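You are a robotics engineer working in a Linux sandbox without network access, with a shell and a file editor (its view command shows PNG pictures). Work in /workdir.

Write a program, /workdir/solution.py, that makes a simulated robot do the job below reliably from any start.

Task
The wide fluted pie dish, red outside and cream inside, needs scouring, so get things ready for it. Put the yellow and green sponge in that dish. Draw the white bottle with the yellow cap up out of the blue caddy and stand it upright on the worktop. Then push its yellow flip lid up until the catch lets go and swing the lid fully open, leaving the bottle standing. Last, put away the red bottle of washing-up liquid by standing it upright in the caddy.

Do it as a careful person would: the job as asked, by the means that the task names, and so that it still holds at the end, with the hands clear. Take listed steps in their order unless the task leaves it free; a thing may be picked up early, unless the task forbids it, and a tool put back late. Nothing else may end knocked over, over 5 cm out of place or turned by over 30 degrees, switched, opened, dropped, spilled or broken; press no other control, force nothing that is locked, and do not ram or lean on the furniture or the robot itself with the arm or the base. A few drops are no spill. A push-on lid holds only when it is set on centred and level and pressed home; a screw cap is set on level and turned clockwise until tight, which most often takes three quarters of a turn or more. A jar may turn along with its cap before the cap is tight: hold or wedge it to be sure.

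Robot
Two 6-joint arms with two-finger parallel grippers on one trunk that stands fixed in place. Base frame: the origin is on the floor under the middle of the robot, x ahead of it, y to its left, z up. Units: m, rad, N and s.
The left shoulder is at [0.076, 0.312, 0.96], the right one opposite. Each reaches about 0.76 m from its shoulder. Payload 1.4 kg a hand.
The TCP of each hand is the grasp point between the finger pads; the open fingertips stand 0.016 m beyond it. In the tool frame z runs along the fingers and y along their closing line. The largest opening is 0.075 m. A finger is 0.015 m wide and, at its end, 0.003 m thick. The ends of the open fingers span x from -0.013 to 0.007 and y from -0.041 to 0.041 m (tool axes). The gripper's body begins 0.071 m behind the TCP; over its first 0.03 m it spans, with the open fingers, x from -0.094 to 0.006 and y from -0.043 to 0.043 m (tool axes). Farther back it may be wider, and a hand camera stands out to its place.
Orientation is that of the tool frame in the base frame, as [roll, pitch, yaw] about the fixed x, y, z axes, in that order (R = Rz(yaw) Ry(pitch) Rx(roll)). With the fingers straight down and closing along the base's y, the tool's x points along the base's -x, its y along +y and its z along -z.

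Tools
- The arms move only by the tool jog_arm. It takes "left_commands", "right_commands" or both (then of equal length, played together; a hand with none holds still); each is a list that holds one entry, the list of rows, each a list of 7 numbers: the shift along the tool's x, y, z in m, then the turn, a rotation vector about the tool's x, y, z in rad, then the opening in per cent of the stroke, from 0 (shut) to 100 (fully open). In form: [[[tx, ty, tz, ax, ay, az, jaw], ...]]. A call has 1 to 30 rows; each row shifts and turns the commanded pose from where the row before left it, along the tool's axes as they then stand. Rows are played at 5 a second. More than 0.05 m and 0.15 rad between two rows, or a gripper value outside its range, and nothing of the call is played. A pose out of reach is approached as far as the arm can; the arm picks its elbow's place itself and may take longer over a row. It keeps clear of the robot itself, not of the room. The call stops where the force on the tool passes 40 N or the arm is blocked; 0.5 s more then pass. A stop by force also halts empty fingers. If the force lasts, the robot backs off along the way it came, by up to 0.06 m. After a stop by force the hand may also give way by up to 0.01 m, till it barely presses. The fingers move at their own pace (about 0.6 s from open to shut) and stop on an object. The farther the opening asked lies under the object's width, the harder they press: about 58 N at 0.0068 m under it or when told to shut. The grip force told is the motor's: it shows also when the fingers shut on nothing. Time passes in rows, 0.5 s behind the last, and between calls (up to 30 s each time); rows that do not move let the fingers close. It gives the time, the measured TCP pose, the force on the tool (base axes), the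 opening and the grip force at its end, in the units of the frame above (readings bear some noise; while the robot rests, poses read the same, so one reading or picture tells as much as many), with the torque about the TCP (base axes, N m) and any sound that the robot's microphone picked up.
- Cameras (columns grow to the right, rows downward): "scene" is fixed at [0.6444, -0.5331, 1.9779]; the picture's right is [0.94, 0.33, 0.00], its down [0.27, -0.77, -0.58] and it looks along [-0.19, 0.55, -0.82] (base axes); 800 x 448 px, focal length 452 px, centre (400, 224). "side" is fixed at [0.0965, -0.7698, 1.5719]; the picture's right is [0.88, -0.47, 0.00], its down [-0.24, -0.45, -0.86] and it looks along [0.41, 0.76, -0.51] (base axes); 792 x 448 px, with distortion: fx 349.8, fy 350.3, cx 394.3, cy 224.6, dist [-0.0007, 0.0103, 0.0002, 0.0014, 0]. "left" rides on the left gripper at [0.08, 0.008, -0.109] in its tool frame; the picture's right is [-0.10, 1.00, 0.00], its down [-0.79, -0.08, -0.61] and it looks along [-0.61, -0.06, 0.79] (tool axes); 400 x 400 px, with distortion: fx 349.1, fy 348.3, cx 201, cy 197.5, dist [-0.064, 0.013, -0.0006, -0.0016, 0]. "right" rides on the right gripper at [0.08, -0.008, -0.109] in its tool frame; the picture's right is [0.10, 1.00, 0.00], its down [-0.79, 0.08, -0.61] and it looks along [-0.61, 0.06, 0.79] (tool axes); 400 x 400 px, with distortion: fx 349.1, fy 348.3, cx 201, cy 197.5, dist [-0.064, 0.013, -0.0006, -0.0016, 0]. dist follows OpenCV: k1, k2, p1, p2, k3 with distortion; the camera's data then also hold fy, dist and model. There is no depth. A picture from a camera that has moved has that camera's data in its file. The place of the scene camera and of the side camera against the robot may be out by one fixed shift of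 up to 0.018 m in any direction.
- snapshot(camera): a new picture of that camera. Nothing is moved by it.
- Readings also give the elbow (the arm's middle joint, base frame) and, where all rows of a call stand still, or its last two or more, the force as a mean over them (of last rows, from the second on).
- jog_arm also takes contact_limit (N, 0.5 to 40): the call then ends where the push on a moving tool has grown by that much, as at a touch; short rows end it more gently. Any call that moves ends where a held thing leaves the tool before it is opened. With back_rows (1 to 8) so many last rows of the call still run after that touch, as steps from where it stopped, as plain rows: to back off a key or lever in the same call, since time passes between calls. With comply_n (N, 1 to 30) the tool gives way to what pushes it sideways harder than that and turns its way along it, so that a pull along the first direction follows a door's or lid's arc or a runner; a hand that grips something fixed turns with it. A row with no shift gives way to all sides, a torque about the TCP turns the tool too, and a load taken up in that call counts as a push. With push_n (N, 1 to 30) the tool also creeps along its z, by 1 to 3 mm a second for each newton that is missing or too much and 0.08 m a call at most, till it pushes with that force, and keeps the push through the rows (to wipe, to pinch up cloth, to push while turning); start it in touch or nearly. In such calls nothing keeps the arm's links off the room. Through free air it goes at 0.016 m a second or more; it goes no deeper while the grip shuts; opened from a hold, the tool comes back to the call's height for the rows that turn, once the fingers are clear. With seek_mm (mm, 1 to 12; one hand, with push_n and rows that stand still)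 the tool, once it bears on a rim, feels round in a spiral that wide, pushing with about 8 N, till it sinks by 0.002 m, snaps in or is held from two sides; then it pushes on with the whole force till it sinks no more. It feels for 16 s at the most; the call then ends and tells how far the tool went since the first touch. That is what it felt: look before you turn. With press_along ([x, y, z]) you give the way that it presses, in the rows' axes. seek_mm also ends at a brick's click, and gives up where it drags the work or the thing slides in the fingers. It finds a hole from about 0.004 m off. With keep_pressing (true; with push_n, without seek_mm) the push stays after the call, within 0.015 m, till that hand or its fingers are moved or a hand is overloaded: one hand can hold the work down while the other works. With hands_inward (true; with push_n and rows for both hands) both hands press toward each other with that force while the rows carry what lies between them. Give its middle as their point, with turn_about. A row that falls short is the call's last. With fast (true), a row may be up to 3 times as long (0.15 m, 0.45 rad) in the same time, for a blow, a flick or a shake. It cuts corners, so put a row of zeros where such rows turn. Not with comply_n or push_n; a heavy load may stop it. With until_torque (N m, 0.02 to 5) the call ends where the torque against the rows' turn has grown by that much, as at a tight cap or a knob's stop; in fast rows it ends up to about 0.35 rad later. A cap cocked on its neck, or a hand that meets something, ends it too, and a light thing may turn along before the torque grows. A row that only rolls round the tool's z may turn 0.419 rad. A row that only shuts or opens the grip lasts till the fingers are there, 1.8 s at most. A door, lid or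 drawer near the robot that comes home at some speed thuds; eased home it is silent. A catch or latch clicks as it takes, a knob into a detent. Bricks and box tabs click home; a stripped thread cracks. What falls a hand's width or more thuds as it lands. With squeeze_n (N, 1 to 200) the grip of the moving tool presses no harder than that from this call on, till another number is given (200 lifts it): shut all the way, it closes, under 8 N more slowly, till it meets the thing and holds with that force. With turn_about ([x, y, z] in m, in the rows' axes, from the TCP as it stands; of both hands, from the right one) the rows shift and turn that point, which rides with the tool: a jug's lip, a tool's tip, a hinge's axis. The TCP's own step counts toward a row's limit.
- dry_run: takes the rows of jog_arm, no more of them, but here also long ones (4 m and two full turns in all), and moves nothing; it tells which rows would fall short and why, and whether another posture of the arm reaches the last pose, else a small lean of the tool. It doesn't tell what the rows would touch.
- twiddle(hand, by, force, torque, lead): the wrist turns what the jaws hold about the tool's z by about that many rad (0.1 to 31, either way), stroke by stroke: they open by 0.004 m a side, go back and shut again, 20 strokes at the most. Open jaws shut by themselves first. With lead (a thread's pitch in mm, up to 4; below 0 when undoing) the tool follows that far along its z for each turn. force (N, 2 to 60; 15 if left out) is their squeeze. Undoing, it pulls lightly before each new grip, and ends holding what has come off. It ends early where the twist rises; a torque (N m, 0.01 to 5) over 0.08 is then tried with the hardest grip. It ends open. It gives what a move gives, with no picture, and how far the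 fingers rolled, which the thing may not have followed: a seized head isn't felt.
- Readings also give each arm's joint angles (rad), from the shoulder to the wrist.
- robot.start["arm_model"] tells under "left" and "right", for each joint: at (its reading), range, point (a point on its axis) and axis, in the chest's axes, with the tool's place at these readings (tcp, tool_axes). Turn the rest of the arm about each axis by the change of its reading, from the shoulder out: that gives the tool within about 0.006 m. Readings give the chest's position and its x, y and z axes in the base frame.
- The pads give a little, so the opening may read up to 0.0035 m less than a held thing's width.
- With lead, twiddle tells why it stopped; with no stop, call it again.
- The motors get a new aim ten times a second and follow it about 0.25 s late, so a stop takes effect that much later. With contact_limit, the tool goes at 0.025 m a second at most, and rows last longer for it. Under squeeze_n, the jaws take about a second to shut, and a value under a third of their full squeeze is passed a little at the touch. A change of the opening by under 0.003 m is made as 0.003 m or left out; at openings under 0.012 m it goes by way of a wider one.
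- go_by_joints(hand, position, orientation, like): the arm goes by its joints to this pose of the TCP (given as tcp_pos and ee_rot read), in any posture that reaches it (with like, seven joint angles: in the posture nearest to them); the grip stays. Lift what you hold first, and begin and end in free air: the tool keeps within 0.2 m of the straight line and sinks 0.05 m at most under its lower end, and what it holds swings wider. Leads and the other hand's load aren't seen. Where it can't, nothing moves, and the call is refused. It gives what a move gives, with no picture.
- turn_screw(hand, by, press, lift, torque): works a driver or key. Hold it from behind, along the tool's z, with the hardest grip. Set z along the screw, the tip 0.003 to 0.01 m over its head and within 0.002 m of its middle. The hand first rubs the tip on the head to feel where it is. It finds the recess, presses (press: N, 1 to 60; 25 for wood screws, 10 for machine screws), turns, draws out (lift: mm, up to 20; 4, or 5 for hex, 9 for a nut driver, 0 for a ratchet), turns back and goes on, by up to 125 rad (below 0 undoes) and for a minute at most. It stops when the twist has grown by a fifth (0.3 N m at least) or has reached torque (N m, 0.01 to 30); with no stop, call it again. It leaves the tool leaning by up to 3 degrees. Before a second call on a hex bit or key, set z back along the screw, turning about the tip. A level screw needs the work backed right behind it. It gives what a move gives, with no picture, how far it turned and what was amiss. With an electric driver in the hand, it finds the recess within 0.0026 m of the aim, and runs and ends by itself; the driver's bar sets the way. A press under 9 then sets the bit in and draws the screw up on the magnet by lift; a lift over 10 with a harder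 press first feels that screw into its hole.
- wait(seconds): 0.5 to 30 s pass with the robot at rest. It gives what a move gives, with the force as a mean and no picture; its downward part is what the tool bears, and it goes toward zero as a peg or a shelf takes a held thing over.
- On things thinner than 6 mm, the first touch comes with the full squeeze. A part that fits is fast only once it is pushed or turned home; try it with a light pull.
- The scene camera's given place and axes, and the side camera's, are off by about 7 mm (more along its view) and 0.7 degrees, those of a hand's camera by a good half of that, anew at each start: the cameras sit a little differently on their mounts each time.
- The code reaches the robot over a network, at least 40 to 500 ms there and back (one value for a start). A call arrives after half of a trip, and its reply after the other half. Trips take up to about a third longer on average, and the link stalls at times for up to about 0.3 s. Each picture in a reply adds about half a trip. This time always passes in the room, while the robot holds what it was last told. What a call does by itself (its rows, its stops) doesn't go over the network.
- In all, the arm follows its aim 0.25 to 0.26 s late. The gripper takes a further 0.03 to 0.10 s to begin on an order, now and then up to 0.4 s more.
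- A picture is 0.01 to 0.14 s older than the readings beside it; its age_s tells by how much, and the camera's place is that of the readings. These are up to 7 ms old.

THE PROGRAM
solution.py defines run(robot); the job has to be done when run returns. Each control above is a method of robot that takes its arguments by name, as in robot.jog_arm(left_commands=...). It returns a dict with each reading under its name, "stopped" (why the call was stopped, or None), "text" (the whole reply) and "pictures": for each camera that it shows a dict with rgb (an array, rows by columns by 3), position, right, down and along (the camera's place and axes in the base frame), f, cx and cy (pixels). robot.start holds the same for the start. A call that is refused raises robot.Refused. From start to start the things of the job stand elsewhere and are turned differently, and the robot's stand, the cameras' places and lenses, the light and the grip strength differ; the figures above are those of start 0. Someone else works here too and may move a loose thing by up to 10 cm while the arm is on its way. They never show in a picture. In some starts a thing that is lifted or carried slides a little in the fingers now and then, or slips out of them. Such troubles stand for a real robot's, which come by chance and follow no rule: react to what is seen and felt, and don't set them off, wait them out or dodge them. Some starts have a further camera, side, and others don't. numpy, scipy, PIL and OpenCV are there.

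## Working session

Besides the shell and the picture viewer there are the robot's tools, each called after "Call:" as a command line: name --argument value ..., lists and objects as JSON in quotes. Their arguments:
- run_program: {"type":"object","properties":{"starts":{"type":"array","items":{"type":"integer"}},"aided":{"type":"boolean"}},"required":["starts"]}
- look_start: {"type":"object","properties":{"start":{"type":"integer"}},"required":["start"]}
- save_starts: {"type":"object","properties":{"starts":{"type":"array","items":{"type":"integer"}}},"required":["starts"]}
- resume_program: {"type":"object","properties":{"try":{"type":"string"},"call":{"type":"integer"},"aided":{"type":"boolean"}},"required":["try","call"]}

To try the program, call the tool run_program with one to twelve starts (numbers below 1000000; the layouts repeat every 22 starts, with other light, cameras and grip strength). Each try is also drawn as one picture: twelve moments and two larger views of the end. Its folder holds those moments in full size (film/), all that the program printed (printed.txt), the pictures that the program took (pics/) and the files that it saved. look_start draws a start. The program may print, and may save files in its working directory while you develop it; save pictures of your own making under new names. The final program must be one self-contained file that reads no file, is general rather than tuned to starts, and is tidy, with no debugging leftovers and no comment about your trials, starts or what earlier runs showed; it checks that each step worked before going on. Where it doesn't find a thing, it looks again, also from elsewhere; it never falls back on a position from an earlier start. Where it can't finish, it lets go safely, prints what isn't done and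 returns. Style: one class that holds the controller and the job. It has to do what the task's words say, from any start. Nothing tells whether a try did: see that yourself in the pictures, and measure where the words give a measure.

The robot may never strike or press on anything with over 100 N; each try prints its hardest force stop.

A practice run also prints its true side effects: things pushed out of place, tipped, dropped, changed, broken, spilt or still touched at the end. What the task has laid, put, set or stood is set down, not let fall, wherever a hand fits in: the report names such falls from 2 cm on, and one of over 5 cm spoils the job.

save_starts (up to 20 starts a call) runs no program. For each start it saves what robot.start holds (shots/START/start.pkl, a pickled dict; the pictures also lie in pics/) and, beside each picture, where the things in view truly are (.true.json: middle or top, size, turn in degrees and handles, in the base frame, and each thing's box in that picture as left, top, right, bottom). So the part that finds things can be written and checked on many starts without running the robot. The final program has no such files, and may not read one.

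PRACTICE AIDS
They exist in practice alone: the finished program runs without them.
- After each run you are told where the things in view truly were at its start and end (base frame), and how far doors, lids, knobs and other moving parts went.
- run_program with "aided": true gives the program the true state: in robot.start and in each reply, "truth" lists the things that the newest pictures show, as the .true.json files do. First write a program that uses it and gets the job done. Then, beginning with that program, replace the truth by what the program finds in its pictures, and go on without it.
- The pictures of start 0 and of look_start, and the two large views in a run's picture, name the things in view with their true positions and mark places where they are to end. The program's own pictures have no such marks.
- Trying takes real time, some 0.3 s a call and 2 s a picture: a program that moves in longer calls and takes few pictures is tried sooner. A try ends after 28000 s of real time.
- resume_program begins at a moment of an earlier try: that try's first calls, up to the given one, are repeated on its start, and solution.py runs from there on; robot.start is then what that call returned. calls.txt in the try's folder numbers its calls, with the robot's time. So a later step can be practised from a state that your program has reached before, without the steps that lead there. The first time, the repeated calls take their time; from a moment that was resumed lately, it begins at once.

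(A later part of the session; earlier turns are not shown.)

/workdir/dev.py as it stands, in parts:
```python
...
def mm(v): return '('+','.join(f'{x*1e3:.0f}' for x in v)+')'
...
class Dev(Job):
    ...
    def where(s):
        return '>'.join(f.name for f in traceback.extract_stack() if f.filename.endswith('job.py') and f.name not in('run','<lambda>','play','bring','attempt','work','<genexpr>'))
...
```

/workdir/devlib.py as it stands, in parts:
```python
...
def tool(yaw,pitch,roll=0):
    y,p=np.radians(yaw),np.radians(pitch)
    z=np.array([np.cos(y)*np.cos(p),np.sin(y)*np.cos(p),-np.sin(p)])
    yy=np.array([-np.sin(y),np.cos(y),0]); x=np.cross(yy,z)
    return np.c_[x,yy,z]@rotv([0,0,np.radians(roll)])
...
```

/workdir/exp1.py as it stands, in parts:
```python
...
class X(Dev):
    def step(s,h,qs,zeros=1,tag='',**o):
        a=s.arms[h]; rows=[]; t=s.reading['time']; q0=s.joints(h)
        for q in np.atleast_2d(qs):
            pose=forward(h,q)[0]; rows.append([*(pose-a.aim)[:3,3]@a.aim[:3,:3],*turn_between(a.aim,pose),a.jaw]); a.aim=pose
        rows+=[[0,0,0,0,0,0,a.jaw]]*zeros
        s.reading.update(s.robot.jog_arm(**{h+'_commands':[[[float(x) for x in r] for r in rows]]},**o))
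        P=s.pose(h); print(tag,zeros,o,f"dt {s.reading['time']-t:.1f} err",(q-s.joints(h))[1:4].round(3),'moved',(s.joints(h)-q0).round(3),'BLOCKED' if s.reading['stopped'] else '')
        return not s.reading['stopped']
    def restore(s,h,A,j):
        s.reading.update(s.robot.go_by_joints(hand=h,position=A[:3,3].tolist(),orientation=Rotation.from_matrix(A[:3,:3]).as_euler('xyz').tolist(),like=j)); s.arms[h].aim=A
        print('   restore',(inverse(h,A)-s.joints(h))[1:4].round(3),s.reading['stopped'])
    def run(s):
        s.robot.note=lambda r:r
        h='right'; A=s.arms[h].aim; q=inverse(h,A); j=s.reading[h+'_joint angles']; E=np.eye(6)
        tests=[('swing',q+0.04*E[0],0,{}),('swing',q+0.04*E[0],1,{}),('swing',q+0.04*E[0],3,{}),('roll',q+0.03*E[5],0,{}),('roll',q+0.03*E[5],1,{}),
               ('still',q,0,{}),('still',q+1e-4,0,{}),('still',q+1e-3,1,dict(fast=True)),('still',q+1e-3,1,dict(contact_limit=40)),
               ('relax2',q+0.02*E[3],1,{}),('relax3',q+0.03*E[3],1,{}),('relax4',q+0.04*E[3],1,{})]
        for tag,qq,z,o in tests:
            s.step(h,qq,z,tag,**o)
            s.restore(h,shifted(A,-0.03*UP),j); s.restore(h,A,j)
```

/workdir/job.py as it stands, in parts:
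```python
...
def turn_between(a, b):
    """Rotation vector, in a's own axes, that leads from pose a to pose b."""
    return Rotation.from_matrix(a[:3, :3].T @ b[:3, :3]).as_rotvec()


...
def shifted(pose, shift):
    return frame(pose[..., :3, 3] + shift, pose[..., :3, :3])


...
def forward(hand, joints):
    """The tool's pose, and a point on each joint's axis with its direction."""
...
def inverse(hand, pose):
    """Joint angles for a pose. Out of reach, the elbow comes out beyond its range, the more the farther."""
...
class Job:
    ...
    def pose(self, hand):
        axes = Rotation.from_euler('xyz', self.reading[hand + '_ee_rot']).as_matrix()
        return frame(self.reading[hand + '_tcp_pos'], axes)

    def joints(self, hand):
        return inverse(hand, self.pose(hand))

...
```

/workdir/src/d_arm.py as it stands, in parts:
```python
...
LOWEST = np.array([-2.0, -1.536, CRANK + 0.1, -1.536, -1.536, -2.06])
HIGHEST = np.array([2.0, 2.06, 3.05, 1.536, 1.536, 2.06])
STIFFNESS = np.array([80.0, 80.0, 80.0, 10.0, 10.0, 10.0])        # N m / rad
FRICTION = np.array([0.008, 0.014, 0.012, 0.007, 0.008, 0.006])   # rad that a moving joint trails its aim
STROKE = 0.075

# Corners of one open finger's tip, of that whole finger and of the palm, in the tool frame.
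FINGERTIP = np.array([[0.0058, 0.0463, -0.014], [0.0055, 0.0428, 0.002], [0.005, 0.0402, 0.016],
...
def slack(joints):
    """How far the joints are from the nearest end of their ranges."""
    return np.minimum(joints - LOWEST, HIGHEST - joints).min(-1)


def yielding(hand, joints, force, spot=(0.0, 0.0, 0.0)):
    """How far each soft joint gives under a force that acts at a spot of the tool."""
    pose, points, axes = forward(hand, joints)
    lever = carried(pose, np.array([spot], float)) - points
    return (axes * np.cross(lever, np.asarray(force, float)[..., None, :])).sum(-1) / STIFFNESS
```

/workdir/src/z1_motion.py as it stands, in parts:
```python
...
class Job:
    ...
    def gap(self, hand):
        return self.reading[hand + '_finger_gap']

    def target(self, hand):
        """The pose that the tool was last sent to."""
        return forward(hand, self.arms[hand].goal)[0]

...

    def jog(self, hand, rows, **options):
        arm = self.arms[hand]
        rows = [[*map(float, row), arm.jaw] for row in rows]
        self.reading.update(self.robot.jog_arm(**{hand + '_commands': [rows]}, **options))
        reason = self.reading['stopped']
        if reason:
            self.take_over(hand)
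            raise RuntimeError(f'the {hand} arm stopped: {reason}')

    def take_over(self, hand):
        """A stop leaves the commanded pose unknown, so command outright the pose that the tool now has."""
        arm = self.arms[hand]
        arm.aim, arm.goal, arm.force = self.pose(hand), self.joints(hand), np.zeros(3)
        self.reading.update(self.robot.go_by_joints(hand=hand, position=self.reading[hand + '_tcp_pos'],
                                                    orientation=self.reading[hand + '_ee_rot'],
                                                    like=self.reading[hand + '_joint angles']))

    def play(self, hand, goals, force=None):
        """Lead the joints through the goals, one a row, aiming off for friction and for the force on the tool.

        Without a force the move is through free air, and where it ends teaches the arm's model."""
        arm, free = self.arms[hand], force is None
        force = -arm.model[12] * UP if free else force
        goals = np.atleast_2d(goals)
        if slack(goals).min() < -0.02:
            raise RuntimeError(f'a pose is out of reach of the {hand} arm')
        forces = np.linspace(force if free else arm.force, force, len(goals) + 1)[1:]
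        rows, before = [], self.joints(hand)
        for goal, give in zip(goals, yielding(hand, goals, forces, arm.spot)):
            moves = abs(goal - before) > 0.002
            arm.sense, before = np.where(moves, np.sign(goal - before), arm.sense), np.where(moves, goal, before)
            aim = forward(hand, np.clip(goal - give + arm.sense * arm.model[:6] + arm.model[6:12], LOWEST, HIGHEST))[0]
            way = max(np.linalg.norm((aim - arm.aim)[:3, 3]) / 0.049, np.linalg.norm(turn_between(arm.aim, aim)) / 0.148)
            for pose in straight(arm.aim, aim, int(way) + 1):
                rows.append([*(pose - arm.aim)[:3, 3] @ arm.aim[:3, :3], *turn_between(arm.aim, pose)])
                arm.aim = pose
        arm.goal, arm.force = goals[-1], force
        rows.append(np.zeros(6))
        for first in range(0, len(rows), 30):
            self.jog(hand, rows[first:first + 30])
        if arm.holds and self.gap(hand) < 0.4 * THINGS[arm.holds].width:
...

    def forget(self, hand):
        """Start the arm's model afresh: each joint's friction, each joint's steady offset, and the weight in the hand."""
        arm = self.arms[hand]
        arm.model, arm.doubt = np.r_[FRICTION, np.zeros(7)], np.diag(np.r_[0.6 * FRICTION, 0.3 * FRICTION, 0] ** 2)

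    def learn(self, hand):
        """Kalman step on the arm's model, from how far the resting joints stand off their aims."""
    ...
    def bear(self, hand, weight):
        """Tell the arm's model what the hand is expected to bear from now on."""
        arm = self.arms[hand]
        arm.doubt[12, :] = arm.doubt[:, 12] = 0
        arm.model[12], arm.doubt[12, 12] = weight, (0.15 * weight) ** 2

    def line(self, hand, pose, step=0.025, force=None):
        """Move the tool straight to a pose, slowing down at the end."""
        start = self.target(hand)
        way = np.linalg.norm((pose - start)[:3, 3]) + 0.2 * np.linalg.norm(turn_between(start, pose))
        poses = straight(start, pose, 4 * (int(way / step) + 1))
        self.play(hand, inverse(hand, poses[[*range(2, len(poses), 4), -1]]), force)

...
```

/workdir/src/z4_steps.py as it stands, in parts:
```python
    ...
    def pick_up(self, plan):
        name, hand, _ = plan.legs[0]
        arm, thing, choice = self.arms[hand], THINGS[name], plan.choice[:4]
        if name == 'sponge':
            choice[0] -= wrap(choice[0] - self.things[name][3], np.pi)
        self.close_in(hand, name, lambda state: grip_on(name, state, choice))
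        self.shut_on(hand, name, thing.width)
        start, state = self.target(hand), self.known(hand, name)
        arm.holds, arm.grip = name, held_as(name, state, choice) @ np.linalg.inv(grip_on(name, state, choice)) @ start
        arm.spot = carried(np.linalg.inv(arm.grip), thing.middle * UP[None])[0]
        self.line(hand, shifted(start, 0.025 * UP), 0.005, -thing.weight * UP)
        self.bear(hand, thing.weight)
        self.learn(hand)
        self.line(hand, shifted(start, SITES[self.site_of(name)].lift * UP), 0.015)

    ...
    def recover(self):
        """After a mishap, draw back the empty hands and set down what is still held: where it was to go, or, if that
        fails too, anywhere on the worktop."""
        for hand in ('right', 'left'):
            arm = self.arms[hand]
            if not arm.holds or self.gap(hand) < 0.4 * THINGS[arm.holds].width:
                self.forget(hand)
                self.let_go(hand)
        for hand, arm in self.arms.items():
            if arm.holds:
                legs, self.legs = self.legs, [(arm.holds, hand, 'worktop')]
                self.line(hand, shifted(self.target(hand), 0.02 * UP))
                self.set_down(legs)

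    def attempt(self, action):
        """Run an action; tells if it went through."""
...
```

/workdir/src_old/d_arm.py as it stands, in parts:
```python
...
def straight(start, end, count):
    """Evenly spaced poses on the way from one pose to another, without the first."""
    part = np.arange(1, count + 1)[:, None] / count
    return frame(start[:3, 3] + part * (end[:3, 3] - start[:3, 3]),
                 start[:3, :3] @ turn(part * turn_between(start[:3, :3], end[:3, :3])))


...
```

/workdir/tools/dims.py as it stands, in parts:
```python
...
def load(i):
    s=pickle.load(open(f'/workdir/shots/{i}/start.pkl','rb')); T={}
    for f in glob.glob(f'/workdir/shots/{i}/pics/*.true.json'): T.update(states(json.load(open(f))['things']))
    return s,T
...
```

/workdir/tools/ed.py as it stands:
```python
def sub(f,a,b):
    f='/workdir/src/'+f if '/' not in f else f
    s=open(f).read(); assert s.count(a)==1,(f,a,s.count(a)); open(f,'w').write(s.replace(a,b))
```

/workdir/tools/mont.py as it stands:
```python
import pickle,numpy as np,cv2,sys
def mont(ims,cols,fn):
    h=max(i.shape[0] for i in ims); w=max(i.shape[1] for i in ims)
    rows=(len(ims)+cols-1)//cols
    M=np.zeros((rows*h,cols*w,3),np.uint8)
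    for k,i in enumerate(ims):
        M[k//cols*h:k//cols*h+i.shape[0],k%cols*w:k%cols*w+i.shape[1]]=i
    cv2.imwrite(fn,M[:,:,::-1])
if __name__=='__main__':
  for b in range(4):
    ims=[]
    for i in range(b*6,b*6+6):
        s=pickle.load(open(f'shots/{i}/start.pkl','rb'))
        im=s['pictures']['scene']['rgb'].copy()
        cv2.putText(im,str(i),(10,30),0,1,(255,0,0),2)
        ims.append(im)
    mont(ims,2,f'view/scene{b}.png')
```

```bash
cd /workdir && python3 - <<'E'
s=open('exp1.py').read()
s=s[:s.index('    def run(s):')]+'''    def run(s):
        import io,contextlib
        s.robot.note=lambda r:r
        h=[h for h in BASE if s.gap(h)<0.06][0]; A=s.arms[h].aim; q=inverse(h,A); j=s.reading[h+'_joint angles']; E=np.eye(6)
        if h=='left':
            for k in (10,12,13,14,15,16,17,18,19):
                qq=q+k*np.array([0,-0.002,-0.002,-0.007,0,0]); B=forward(h,qq)[0]; out=[]
                for i in range(5):
                    with contextlib.redirect_stdout(io.StringIO()):
                        s.restore(h,B,j); P=s.pose(h); dq=qq-s.joints(h); ok=s.step(h,qq,6)
                    out.append('.' if ok else 'B')
                print(k,''.join(out),mm((B-P)[:3,3]),f'{np.linalg.norm(turn_between(P,B)):.3f}',dq.round(3))
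            return
        for zeros,last in ((1,0.003),(0,0.003),(0,0.006),(1,0.008),(0,0.0)):
            out=[]
            for i in range(14):
                with contextlib.redirect_stdout(io.StringIO()):
                    s.restore(h,A,j)
                    ok=s.step(h,[inverse(h,shifted(A,-z*UP)) for z in ((0.012,0.024,0.024+last) if last else (0,))],zeros)
                out.append('.' if ok else 'B')
            print(zeros,last,''.join(out),mm((s.arms[h].aim-s.pose(h))[:3,3]))
'''
open('exp1.py','w').write(s)
E
```

```text
(no output)
```

Call:
resume_program --try "022_start6" --call 111

```text
start 6: the program ran to its end; ended at 417 s after 140 calls; force stops 0; side effects: washing up liquid tipped; washing up liquid was dropped, not set down; washing-up liquid was let fall 14 cm into its place; picture: runs/026_start6/film.png
truly, at the start (base frame, m): sponge middle [0.411, -0.125, 0.939]; pie dish middle [0.742, -0.341, 0.945], turned -94.0 degrees; cream cleaner middle [0.541, 0.103, 1.03], turned -90.0 degrees; main worktop top [0.74, -0.16, 0.923], turned -90.0 degrees; cream cleaner flip lid middle [0.541, 0.103, 1.137], turned to -0.0 degrees (shut 0.0, open 150.0); washing-up liquid middle [0.508, -0.249, 1.035], turned 34.0 degrees; carry caddy middle [0.6, 0.193, 1.028], turned -90.0 degrees; cutlery drawer middle [0.575, 0.399, 0.718], slid to 0.0 (shut 0.0, open 0.42); grey-blue bowl middle [0.55, -0.597, 0.965], turned -90.0 degrees
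truly, at the end (base frame, m): sponge middle [0.726, -0.318, 0.946]; pie dish middle [0.742, -0.341, 0.945], turned -95.0 degrees; cream cleaner middle [0.437, -0.098, 1.026], turned -55.0 degrees; main worktop top [0.74, -0.16, 0.923], turned -90.0 degrees; cream cleaner flip lid middle [0.469, -0.075, 1.137], turned to 150.0 degrees (shut 0.0, open 150.0); washing-up liquid middle [0.522, 0.222, 0.952], turned -9.0 degrees; carry caddy middle [0.579, 0.189, 1.028], turned -95.0 degrees
truly, parts that move: cream cleaner flip lid turns from 0 (shut) to 150 (open) degrees: -0 at the start, -0 to 150 on the way, 150 at the end; cutlery drawer slides from 0 (shut) to 420 (open) mm: 0 at the start, 0 to 0 on the way, 0 at the end
1 0.003 BBBBBBBBBBBBBB (-10,-15,118)
0 0.003 .B.BB.BB.BB... (-12,-13,72)
0 0.006 B..BB.BBB..BBB (-11,-13,115)
1 0.008 BBBBB......... (-2,-4,5)
0 0.0 .............. (2,2,-5)
```

Call:
resume_program --try "022_start13" --call 43

```text
start 13: the program ran to its end; ended at 223 s after 90 calls; force stops 0; side effects: cream cleaner is still touched; cream cleaner lid is still touched; picture: runs/027_start13/film.png
truly, at the start (base frame, m): sponge middle [0.485, -0.076, 0.939]; pie dish middle [0.698, -0.294, 0.945], turned 81.0 degrees; cream cleaner middle [0.541, 0.107, 1.03], turned -90.0 degrees; main worktop top [0.74, -0.16, 0.923], turned -90.0 degrees; cream cleaner flip lid middle [0.541, 0.107, 1.137], turned to -0.0 degrees (shut 0.0, open 150.0); washing-up liquid middle [0.461, -0.272, 1.035], turned -152.0 degrees; carry caddy middle [0.6, 0.197, 1.028], turned -90.0 degrees; cutlery drawer middle [0.575, 0.399, 0.718], slid to 0.0 (shut 0.0, open 0.42); grey-blue bowl middle [0.55, -0.593, 0.965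], turned -90.0 degrees
truly, at the end (base frame, m): sponge middle [0.696, -0.303, 0.946]; pie dish middle [0.698, -0.294, 0.945], turned 81.0 degrees; cream cleaner middle [0.543, 0.103, 1.03], turned -90.0 degrees; main worktop top [0.74, -0.16, 0.923], turned -90.0 degrees; cream cleaner flip lid middle [0.542, 0.104, 1.138], turned to 0.2 degrees (shut 0.0, open 150.0); washing-up liquid middle [0.461, -0.272, 1.035], turned -152.0 degrees; carry caddy middle [0.6, 0.197, 1.028], turned -90.0 degrees; clear clip box middle [0.86, 0.157, 0.969], turned -90.0 degrees; front lid clip middle [0.875, -0.09, 0.929], turned to 0.0 degrees (shut 0.0, open 90.0)
truly, parts that move: cream cleaner flip lid turns from 0 (shut) to 150 (open) degrees: -0 at the start, -0 to 0.2 on the way, 0.2 at the end; cutlery drawer slides from 0 (shut) to 420 (open) mm: 0 at the start, 0 to 0 on the way, 0 at the end; front lid clip turns from 0 (shut) to 90 (open) degrees: 0 at the start, 0 to 0 on the way, 0 at the end
10 ..... (3,-2,34) 0.108 [-0.001 -0.011 -0.025 -0.073 -0.001 -0.01 ]
12 ..... (3,-3,41) 0.130 [-0.002 -0.017 -0.026 -0.088 -0.001 -0.009]
13 ..... (3,-2,45) 0.141 [-0.002 -0.019 -0.026 -0.097 -0.    -0.009]
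14 ..... (2,-2,48) 0.152 [-0.001 -0.022 -0.025 -0.105 -0.002 -0.009]
15 B.... (2,-2,52) 0.161 [ 0.    -0.024 -0.03  -0.108 -0.005 -0.007]
16 ..... (2,-1,55) 0.172 [ 0.002 -0.027 -0.03  -0.115 -0.007 -0.007]
17 BBBBB (1,-2,58) 0.183 [-0.001 -0.029 -0.029 -0.125 -0.007 -0.006]
18 BBBBB (1,-2,62) 0.194 [-0.001 -0.032 -0.03  -0.132 -0.005 -0.005]
19 BBBBB (1,-0,65) 0.202 [ 0.002 -0.033 -0.034 -0.135 -0.004 -0.005]
```

```bash
cd /workdir && cat tools/pics.py tools/sights.py; ls runs/022_start34/pics | grep png | tr '\n' ' '; python3 tools/pics.py 022_start34 right 4 1 8-36
```

```text
import sys,glob,cv2,numpy as np
sys.path.insert(0,'tools')
from mont import mont
run=sys.argv[1]; pat=sys.argv[2].split(','); cols=int(sys.argv[3]); sc=float(sys.argv[4]) if len(sys.argv)>4 else 1
lo,hi=(map(int,sys.argv[5].split('-')) if len(sys.argv)>5 else (1,9999))
fs=sorted(f for p in pat for f in glob.glob(f'runs/{run}*/pics/*_{p}.png'))
ims=[]
for f in fs:
    n=int(f.split('/')[-1].split('_')[0])
    if not lo<=n<=hi: continue
    im=cv2.resize(cv2.imread(f)[:,:,::-1],None,fx=sc,fy=sc,interpolation=cv2.INTER_CUBIC if sc>1 else cv2.INTER_AREA).copy()
    cv2.putText(im,f.split('/')[-1][:-4],(5,18),0,0.55,(255,0,255),2); ims.append(im)
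mont(ims,cols,'view/p.png'); print(len(ims))
"""sights.py RUN [lo hi]: redo all hand sightings of a dev run (from the stored state) and draw them"""
from replay import *
run=sys.argv[1]; lo,hi=(int(sys.argv[2]),int(sys.argv[3])) if len(sys.argv)>3 else (0,9999)
txt=open(glob.glob(f'/workdir/runs/{run}*')[0]+'/printed.txt').read(); ims=[]
what={int(a):(b,r) for a,b,r in re.findall(r'\[(\d+)\] sight \w (white bottle|red bottle|sponge|caddy|dish)(.*)',txt)}
for c,cam,j,T,lid in shots(run):
    if c not in what or not lo<=c<=hi: continue
    n,old=what[c]; v=j.hand_view(cam); th=THINGS[n]; g=j.known(cam,n); t=T.get(n,g); anyl=n[0]=='w' and (j.lid_pushes>0 or (lid or 0)>1)
    reach=float((re.findall(r'reach ([0-9.]+)',old) or [0.04])[0])
    t0=time.time(); s,sup=locate(v,[white_bottle(a) for a in LID_ANGLES] if anyl else [th.shape],th.height,g,th.yaws if n=='sponge' and reach>0.03 else np.array([0]),reach)
    a=lid_angle(v,s) if anyl else 0; shape=white_bottle(a) if n[0]=='w' else th.shape
    print(c,cam,n,mm((s-t)[:3]),np.degrees(np.r_[wrap(s[3]-t[3],np.pi),s[4:]]).round(1),f'{sup:.2f}',f'lid {a/DEG:.0f}/{lid}' if anyl else '','| was',*re.findall(r'lean.*sup \S+|vs true.*',old),flush=True)
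    im=draw(v,[(raised(shape,th.height),s+np.r_[0,0,th.height,0,0,0])],1); cv2.putText(im,str(c),(5,390),0,0.7,(255,0,255),2); ims.append(im)
mont(ims,4,'/workdir/view/p.png')
000_left.png 000_right.png 000_scene.png 000_side.png 006_scene.png 009_right.png 011_scene.png 014_right.png 019_scene.png 022_right.png 025_right.png 034_scene.png 036_right.png 043_scene.png 046_right.png 053_scene.png 055_right.png 062_scene.png 064_right.png 5
```

View /workdir/view/p.png

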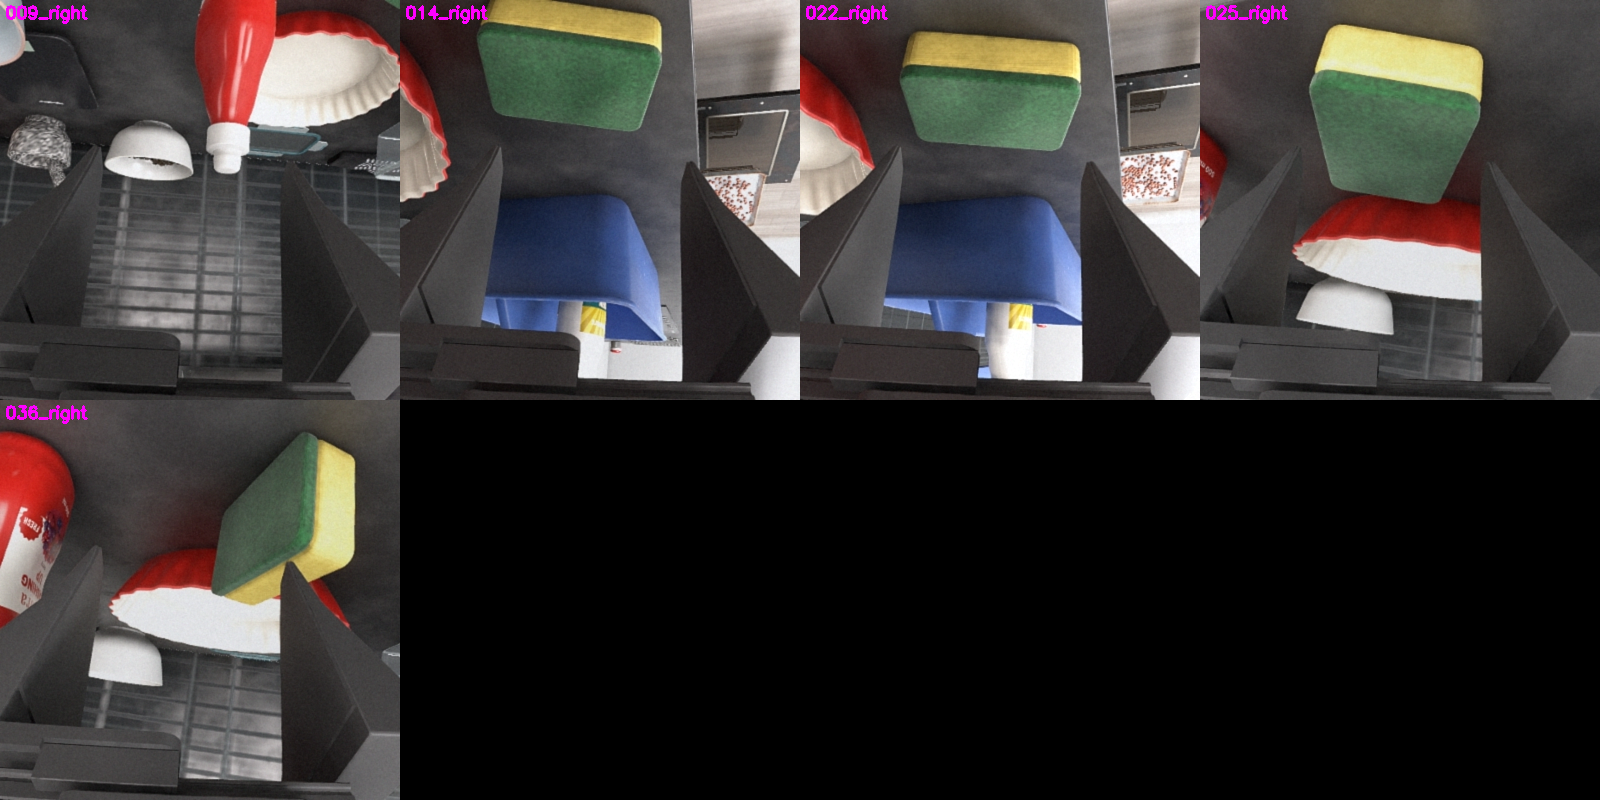

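```bash
cd /workdir && python3 - <<'E'
import sys; sys.path.insert(0,'tools')
from ed import sub
s=open('src/z1_motion.py').read()
a=s.index('    def jog(self'); b=s.index('    def forget(self')
s=s[:a]+'''    def jog(self, hand, rows, **options):
        rows = [[*map(float, row), self.arms[hand].jaw] for row in rows]
        self.reading.update(self.robot.jog_arm(**{hand + '_commands': [rows]}, **options))
        self.check_stop(hand)

    def go(self, hand, pose):
        """Command a pose outright."""
        self.reading.update(self.robot.go_by_joints(
            hand=hand, position=pose[:3, 3].tolist(), like=self.reading[hand + '_joint angles'],
            orientation=Rotation.from_matrix(pose[:3, :3]).as_euler('xyz').tolist()))
        self.arms[hand].aim = pose

    def check_stop(self, hand):
        """A stop leaves the commanded pose unknown, so go on from the pose that the tool then has."""
        arm, reason = self.arms[hand], self.reading['stopped']
        if reason:
            arm.goal, arm.force = self.joints(hand), np.zeros(3)
            self.go(hand, self.pose(hand))
            raise RuntimeError(f'the {hand} arm stopped: {reason}')

    def play(self, hand, goals, force=None):
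        """Lead the joints through the goals, aiming off for friction and for the force on the tool.

        Without a force the move is through free air, and where it ends teaches the arm's model."""
        arm, free = self.arms[hand], force is None
        force = -arm.model[12] * UP if free else force
        goals = np.atleast_2d(goals)
        if slack(goals).min() < -0.02:
            raise RuntimeError(f'a pose is out of reach of the {hand} arm')
        forces = np.linspace(force if free else arm.force, force, len(goals) + 1)[1:]
        aims, before = [], self.joints(hand)
        for goal, give in zip(goals, yielding(hand, goals, forces, arm.spot)):
            moves = abs(goal - before) > 0.002
            arm.sense, before = np.where(moves, np.sign(goal - before), arm.sense), np.where(moves, goal, before)
            aims.append(np.clip(goal - give + arm.sense * arm.model[:6] + arm.model[6:12], LOWEST, HIGHEST))
        arm.goal, arm.force = goals[-1], force
        if arm.holds and force[2] < -HEAVY:
            for aim in corners_of(aims):
                self.go(hand, forward(hand, aim)[0])
                self.check_stop(hand)
        else:
            poses = [arm.aim, *forward(hand, np.array(aims))[0]]
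            rows, arm.aim = [*rows_through(poses), np.zeros(6)], poses[-1]
            for first in range(0, len(rows), 30):
                self.jog(hand, rows[first:first + 30])
        if arm.holds and not self.grips(hand):
            raise RuntimeError(f'the {arm.holds} has left the {hand} hand')
        if free:
            self.learn(hand)

'''+s[b:]
s=s.replace('''    def target(self, hand):''','''    def grips(self, hand):
        """Whether the hand still has what it has picked up."""
        return self.arms[hand].holds is not None and self.gap(hand) > 0.4 * THINGS[self.arms[hand].holds].width

    def target(self, hand):''')
open('src/z1_motion.py','w').write(s)
sub('z4_steps.py','''            arm = self.arms[hand]
            if not arm.holds or self.gap(hand) < 0.4 * THINGS[arm.holds].width:
''','''            if not self.grips(hand):
''')
sub('z4_steps.py','''                self.line(hand, shifted(self.target(hand), 0.02 * UP))
''','''                self.attempt(lambda: self.line(hand, shifted(self.target(hand), 0.02 * UP)))
''')
sub('d_arm.py','''STROKE = 0.075
''','''STROKE = 0.075
HEAVY = 3.9             # a load that bends the wrist so far that jog_arm, unlike go_by_joints, takes the arm for blocked
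''')
open('src/d_arm.py','a').write('')
sub('d_arm.py','''    return (axes * np.cross(lever, np.asarray(force, float)[..., None, :])).sum(-1) / STIFFNESS
''','''    return (axes * np.cross(lever, np.asarray(force, float)[..., None, :])).sum(-1) / STIFFNESS


def rows_through(poses):
    """Rows for jog_arm that lead from each pose to the next: one each, or more where one would be too long."""
    for start, end in zip(poses, poses[1:]):
        way = max(np.linalg.norm((end - start)[:3, 3]) / 0.049, np.linalg.norm(turn_between(start, end)) / 0.148)
        for pose in straight(start, end, int(way) + 1):
            yield [*(pose - start)[:3, 3] @ start[:3, :3], *turn_between(start, pose)]
            start = pose


def corners_of(postures):
    """The few postures of a path between which the joints can move evenly, and not too far at a time."""
    first = 0
    for last in range(1, len(postures)):
        chord, ways = postures[last] - postures[first], np.array(postures[first:last]) - postures[first]
        aside = ways - np.outer(ways @ chord, chord) / (chord @ chord + 1e-9)
        if abs(aside).max() > 0.015 or abs(chord).max() > 0.4:
            first = last - 1
            yield postures[first]
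    yield postures[-1]
''')
sub('z3_plan.py','''        self.line(hand, shifted(start, 0.025 * UP), 0.005, -thing.weight * UP)
        self.bear(hand, thing.weight)
''','''        self.bear(hand, thing.weight)
        self.line(hand, shifted(start, 0.025 * UP), 0.005, -thing.weight * UP)
''')
E
cat > /tmp/t.py <<'E'
E
python3 - <<'E'
import pickle
L=dict(pickle.load(open('/workdir/runs/021_start14/log.pkl','rb')))
t=L[142]['truth']
for x in (t['things'] if isinstance(t,dict) else t):
    if 'liquid' in x['name'] or 'cream' in x['name'] or 'sponge' in x['name']: print(x)
E
tools/show.sh 022_start6 104 111 160 | head -3; tools/devsol.sh 022_start6 104
```

```text
{'name': 'sponge', 'centre': [0.677, -0.278, 0.946], 'corners': [[0.722, -0.307, 0.947], [0.721, -0.247, 0.933], [0.631, -0.248, 0.933], [0.632, -0.308, 0.933]], 'top_z': 0.962}
{'name': 'cream cleaner', 'centre': [0.415, -0.163, 1.026], 'size': [0.08, 0.046, 0.205], 'yaw': -107.0, 'tilt': 0, 'foot_top_z': [0.923, 1.128]}
{'name': 'cream cleaner flip lid', 'centre': [0.453, -0.174, 1.137], 'handles': [[0.469, -0.179, 1.15]], 'moves': 'turns', 'axis': [0.3, 0.95, 0.0], 'pivot': [0.434, -0.169, 1.13], 'now': 150.0, 'shut_open': [0.0, 150.0]}
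{'name': 'washing-up liquid', 'centre': [0.464, -0.218, 0.948], 'size': [0.078, 0.05, 0.225], 'yaw': 160.0, 'tilt': 90, 'foot_top_z': [0.921, 0.975]}
[104] 218.9 R pick_up>close_in>line p=(458,-237,1145) hp=-15,10 e=(-1,-0,0) 0.1d aim=(4,3,2) w=0.0 gap=75.0
[105] sight R red bottle (0.502,-0.251,0.942,25) reach 0.025 lean [-2.2  0.3] sup 0.92  offset (-0,7,19) vs true (-6,-2,19) -9
[106] 221.8 R pick_up>close_in>line p=(503,-251,1139) hp=-16,10 e=(1,-0,1) 0.3d aim=(3,2,1) w=0.0 gap=75.0Traceback (most recent call last):
  File "<stdin>", line 98, in <module>
  File "/workdir/tools/ed.py", line 3, in sub
    s=open(f).read(); assert s.count(a)==1,(f,a,s.count(a)); open(f,'w').write(s.replace(a,b))
                             ^^^^^^^^^^^^^
AssertionError: ('/workdir/src/z3_plan.py', '        self.line(hand, shifted(start, 0.025 * UP), 0.005, -thing.weight * UP)\n        self.bear(hand, thing.weight)\n', 0)
```

```bash
cd /workdir && wc -l src/*.py && grep -n "def " src/z*.py && cat src/z1_motion.py
```

```text
  105 src/a_geom.py
  100 src/b_shapes.py
  229 src/c_vision.py
  118 src/d_arm.py
   53 src/e_room.py
   44 src/f_grips.py
  185 src/z1_motion.py
  150 src/z2_look.py
   93 src/z3_plan.py
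  219 src/z4_steps.py
 1296 total
src/z1_motion.py:6:    def __init__(self, robot):
src/z1_motion.py:27:    def pose(self, hand):
src/z1_motion.py:31:    def joints(self, hand):
src/z1_motion.py:34:    def gap(self, hand):
src/z1_motion.py:37:    def grips(self, hand):
src/z1_motion.py:41:    def target(self, hand):
src/z1_motion.py:45:    def miss(self, hand):
src/z1_motion.py:50:    def jog(self, hand, rows, **options):
src/z1_motion.py:55:    def go(self, hand, pose):
src/z1_motion.py:62:    def check_stop(self, hand):
src/z1_motion.py:70:    def play(self, hand, goals, force=None):
src/z1_motion.py:100:    def forget(self, hand):
src/z1_motion.py:105:    def learn(self, hand):
src/z1_motion.py:114:    def bear(self, hand, weight):
src/z1_motion.py:120:    def line(self, hand, pose, step=0.025, force=None):
src/z1_motion.py:127:    def swing(self, hand, *postures, step=0.11):
src/z1_motion.py:134:    def settle(self, hand, within):
src/z1_motion.py:142:    def jaws(self, hand, opening, squeeze=200):
src/z1_motion.py:146:    def travel(self, hand, pose):
src/z1_motion.py:154:        def corners(detours):
src/z1_motion.py:157:        def margins(detours, count):
src/z1_motion.py:168:        def cost(detours):
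src/z1_motion.py:182:    def park(self, hand):
src/z2_look.py:3:    def picture(self, camera):
src/z2_look.py:6:    def calibrate(self, hand, picture):
src/z2_look.py:17:    def hand_view(self, hand):
src/z2_look.py:30:    def shift(self, hand):
src/z2_look.py:34:    def known(self, hand, name):
src/z2_look.py:37:    def site_of(self, name):
src/z2_look.py:44:    def shape(self, name):
src/z2_look.py:47:    def survey(self, least=0.0):
src/z2_look.py:75:    def follow(self, hand, view):
src/z2_look.py:89:    def look_for(self, name):
src/z2_look.py:103:    def take_stock(self):
src/z2_look.py:119:    def register(self):
src/z2_look.py:132:    def sight(self, hand, name, reach, height=None):
src/z3_plan.py:3:    def blocks(self, hand, world, without=None):
src/z3_plan.py:13:    def margin(self, hand, joints, opening, blocks, weight=0.0, first=0):
src/z3_plan.py:21:    def load_margin(self, hand, name, poses, blocks):
src/z3_plan.py:24:    def handling_margins(self, hand, name, blocks, pose, laden):
src/z3_plan.py:30:    def lid_margins(self, world, choice):
src/z3_plan.py:40:    def origin(self, hand, world, site):
src/z3_plan.py:43:    def rate_legs(self, legs, choices):
src/z3_plan.py:68:    def choose(self, rate, bounds):
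src/z3_plan.py:70:        def cost(choices):
src/z3_plan.py:77:    def plan(self, *legs):
src/z3_plan.py:83:    def best_plan(self, name, site, aside=()):
src/z4_steps.py:3:    def close_in(self, hand, name, pose_on, near=0.045, height=None):
src/z4_steps.py:7:        def wanted():
src/z4_steps.py:25:    def shut_on(self, hand, name, width):
src/z4_steps.py:31:    def pick_up(self, plan):
src/z4_steps.py:46:    def set_down(self, legs):
src/z4_steps.py:70:    def let_go(self, hand):
src/z4_steps.py:80:    def bring(self, name, site, aside=()):
src/z4_steps.py:89:    def lid_is_open(self):
src/z4_steps.py:92:    def open_lid(self):
src/z4_steps.py:99:        def touch(*point_and_pitch):
src/z4_steps.py:124:    def pop_lid(self, touch):
src/z4_steps.py:139:    def swing_lid(self, touch):
src/z4_steps.py:151:    def get_ready(self):
src/z4_steps.py:160:    def steps_left(self):
src/z4_steps.py:173:    def work(self):
src/z4_steps.py:187:    def recover(self):
src/z4_steps.py:200:    def attempt(self, action):
src/z4_steps.py:209:    def run(self):
src/z4_steps.py:218:def run(robot):
# ---------------------------------------------------------------- the controller and the job

class Job:
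    """Things are kept where the scene camera sees them; each arm has an offset from there to its own readings."""

    def __init__(self, robot):
        self.robot = robot
        self.reading = dict(robot.start)
        self.random = np.random.default_rng(0)
        self.things = {}
        self.unsure = set(THINGS)       # things that have to be seen again before their place is relied on
        self.lid = 0.0                  # the flip lid's angle when it was last seen
        self.lid_pushes, self.lid_swung = 0, False
        self.border = None              # y beyond which other things may stand on the worktop
        self.usual_offset = None
        self.legs = ()                  # the way that the held thing is to go
        self.arms = {}
        for hand in BASE:
            pose = self.pose(hand)
            self.arms[hand] = SimpleNamespace(
                aim=pose, goal=inverse(hand, pose), sense=np.zeros(6), jaw=100.0, force=np.zeros(3), spot=np.zeros(3),
                offset=np.zeros(3), lean=np.zeros(3), mount=np.zeros(6), seen=None, holds=None, grip=None)
            self.forget(hand)

    # ---- readings

    def pose(self, hand):
        axes = Rotation.from_euler('xyz', self.reading[hand + '_ee_rot']).as_matrix()
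        return frame(self.reading[hand + '_tcp_pos'], axes)

    def joints(self, hand):
        return inverse(hand, self.pose(hand))

    def gap(self, hand):
        return self.reading[hand + '_finger_gap']

    def grips(self, hand):
        """Whether the hand still has what it has picked up."""
        return self.arms[hand].holds is not None and self.gap(hand) > 0.4 * THINGS[self.arms[hand].holds].width

    def target(self, hand):
        """The pose that the tool was last sent to."""
        return forward(hand, self.arms[hand].goal)[0]

    def miss(self, hand):
        return (self.pose(hand) - self.target(hand))[:3, 3]

    # ---- moving

    def jog(self, hand, rows, **options):
        rows = [[*map(float, row), self.arms[hand].jaw] for row in rows]
        self.reading.update(self.robot.jog_arm(**{hand + '_commands': [rows]}, **options))
        self.check_stop(hand)

    def go(self, hand, pose):
        """Command a pose outright."""
        self.reading.update(self.robot.go_by_joints(
            hand=hand, position=pose[:3, 3].tolist(), like=self.reading[hand + '_joint angles'],
            orientation=Rotation.from_matrix(pose[:3, :3]).as_euler('xyz').tolist()))
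        self.arms[hand].aim = pose

    def check_stop(self, hand):
        """A stop leaves the commanded pose unknown, so go on from the pose that the tool then has."""
        arm, reason = self.arms[hand], self.reading['stopped']
        if reason:
            arm.goal, arm.force = self.joints(hand), np.zeros(3)
            self.go(hand, self.pose(hand))
            raise RuntimeError(f'the {hand} arm stopped: {reason}')

    def play(self, hand, goals, force=None):
        """Lead the joints through the goals, aiming off for friction and for the force on the tool.

        Without a force the move is through free air, and where it ends teaches the arm's model."""
        arm, free = self.arms[hand], force is None
        force = -arm.model[12] * UP if free else force
        goals = np.atleast_2d(goals)
        if slack(goals).min() < -0.02:
            raise RuntimeError(f'a pose is out of reach of the {hand} arm')
        forces = np.linspace(force if free else arm.force, force, len(goals) + 1)[1:]
        aims, before = [], self.joints(hand)
        for goal, give in zip(goals, yielding(hand, goals, forces, arm.spot)):
            moves = abs(goal - before) > 0.002
            arm.sense, before = np.where(moves, np.sign(goal - before), arm.sense), np.where(moves, goal, before)
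            aims.append(np.clip(goal - give + arm.sense * arm.model[:6] + arm.model[6:12], LOWEST, HIGHEST))
        arm.goal, arm.force = goals[-1], force
        if arm.holds and force[2] < -HEAVY:
            for aim in corners_of(aims):
                self.go(hand, forward(hand, aim)[0])
                self.check_stop(hand)
        else:
            poses = [arm.aim, *forward(hand, np.array(aims))[0]]
            rows, arm.aim = [*rows_through(poses), np.zeros(6)], poses[-1]
            for first in range(0, len(rows), 30):
                self.jog(hand, rows[first:first + 30])
        if arm.holds and not self.grips(hand):
            raise RuntimeError(f'the {arm.holds} has left the {hand} hand')
        if free:
            self.learn(hand)

    def forget(self, hand):
        """Start the arm's model afresh: each joint's friction, each joint's steady offset, and the weight in the hand."""
        arm = self.arms[hand]
        arm.model, arm.doubt = np.r_[FRICTION, np.zeros(7)], np.diag(np.r_[0.6 * FRICTION, 0.3 * FRICTION, 0] ** 2)

    def learn(self, hand):
        """Kalman step on the arm's model, from how far the resting joints stand off their aims."""
        arm, joints = self.arms[hand], self.joints(hand)
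        rows = np.c_[np.diag(arm.sense), np.eye(6), -yielding(hand, joints, -UP, arm.spot)]
        arm.doubt += np.diag(np.r_[0.08 * FRICTION, 0.15 * FRICTION, 0] ** 2)
        gain = arm.doubt @ rows.T @ np.linalg.inv(rows @ arm.doubt @ rows.T + np.diag((0.3 * FRICTION) ** 2))
        arm.model += gain @ np.clip(inverse(hand, arm.aim) - joints - rows @ arm.model, -0.05, 0.05)
        arm.doubt -= gain @ rows @ arm.doubt

    def bear(self, hand, weight):
        """Tell the arm's model what the hand is expected to bear from now on."""
        arm = self.arms[hand]
        arm.doubt[12, :] = arm.doubt[:, 12] = 0
        arm.model[12], arm.doubt[12, 12] = weight, (0.15 * weight) ** 2

    def line(self, hand, pose, step=0.025, force=None):
        """Move the tool straight to a pose, slowing down at the end."""
        start = self.target(hand)
        way = np.linalg.norm((pose - start)[:3, 3]) + 0.2 * np.linalg.norm(turn_between(start, pose))
        poses = straight(start, pose, 4 * (int(way / step) + 1))
        self.play(hand, inverse(hand, poses[[*range(2, len(poses), 4), -1]]), force)

    def swing(self, hand, *postures, step=0.11):
        """Move the joints evenly through these postures."""
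        corners = np.array([self.arms[hand].goal, *postures])
        ways = np.r_[0, np.cumsum(abs(np.diff(corners, axis=0)).max(1) + 1e-6)]
        stops = np.linspace(0, ways[-1], int(ways[-1] / step) + 2)[1:]
        self.play(hand, np.transpose([np.interp(stops, ways, angles) for angles in corners.T]))

    def settle(self, hand, within):
        """In free air, aim again until the tool reads where it should be."""
        for _ in range(2):
            if np.linalg.norm(self.miss(hand)) > within:
                self.play(hand, self.arms[hand].goal)
        if np.linalg.norm(self.miss(hand)) > 4 * within:
            raise RuntimeError(f'something is in the way of the {hand} arm')

    def jaws(self, hand, opening, squeeze=200):
        self.arms[hand].jaw = 100 * opening / STROKE
        self.jog(hand, np.zeros((3, 6)), squeeze_n=squeeze)

    def travel(self, hand, pose):
        """Move to a pose by a way that keeps clear of the things and of the other arm, and keeps a bottle upright."""
        arm, other = self.arms[hand], OTHER[hand]
        start, end = arm.goal, inverse(hand, pose)
        blocks, opening = self.blocks(hand, self.things, arm.holds), self.gap(hand)
        centres, radii = arm_balls(other, self.joints(other), self.gap(other))
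        other_arm = centres + arm.offset - self.arms[other].offset, radii

        def corners(detours):
            return np.linspace(start, end, 4) + np.pad(detours.reshape(-1, 2, 6), ((0, 0), (1, 1), (0, 0)))

        def margins(detours, count):
            joints = np.linspace(corners(detours)[:, :-1], corners(detours)[:, 1:], count + 1)[1:]
            found = [self.margin(hand, joints, opening, blocks, arm.model[12]),
                     apart(arm_balls(hand, joints, opening), other_arm)]
            if arm.holds:
                load = forward(hand, joints)[0] @ np.linalg.inv(arm.grip)
                found.append(self.load_margin(hand, arm.holds, load, blocks + FURNITURE))
                if arm.holds != 'sponge':
                    found.append(0.2 * (25 * DEG - np.arccos(np.clip(load[..., 2, 2], -1, 1))))
            return np.min(found, 0)

        def cost(detours):
            length = np.linalg.norm(np.diff(corners(detours), axis=1), axis=2).sum(1)
            return crowding(margins(detours, 8) - 0.02).mean((0, 2)) + 0.1 * length

        detours = np.zeros((1, 12))
        for enough, spread in ((0.04, 0.3), (0.01, 0.6), (0.003, 1.0)):
            if margins(detours, 20).min() < enough:
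                found, least = minimise(cost, [(-spread, spread)] * 12, self.random, rounds=16, size=50)
                detours = found[None] if least < cost(detours)[0] else detours
        margin = margins(detours, 20)
        if margin.min() < min(0, margin[0, 0, 0] - 0.003, margin[-1, 0, -1] - 0.003):
            raise RuntimeError(f'there is no clear way for the {hand} arm')
        self.swing(hand, *corners(detours)[0, 1:], step=0.07 if arm.holds else 0.11)

    def park(self, hand):
        if abs(self.arms[hand].goal - inverse(hand, facing(hand))).max() > 0.01:
            self.travel(hand, facing(hand))
```

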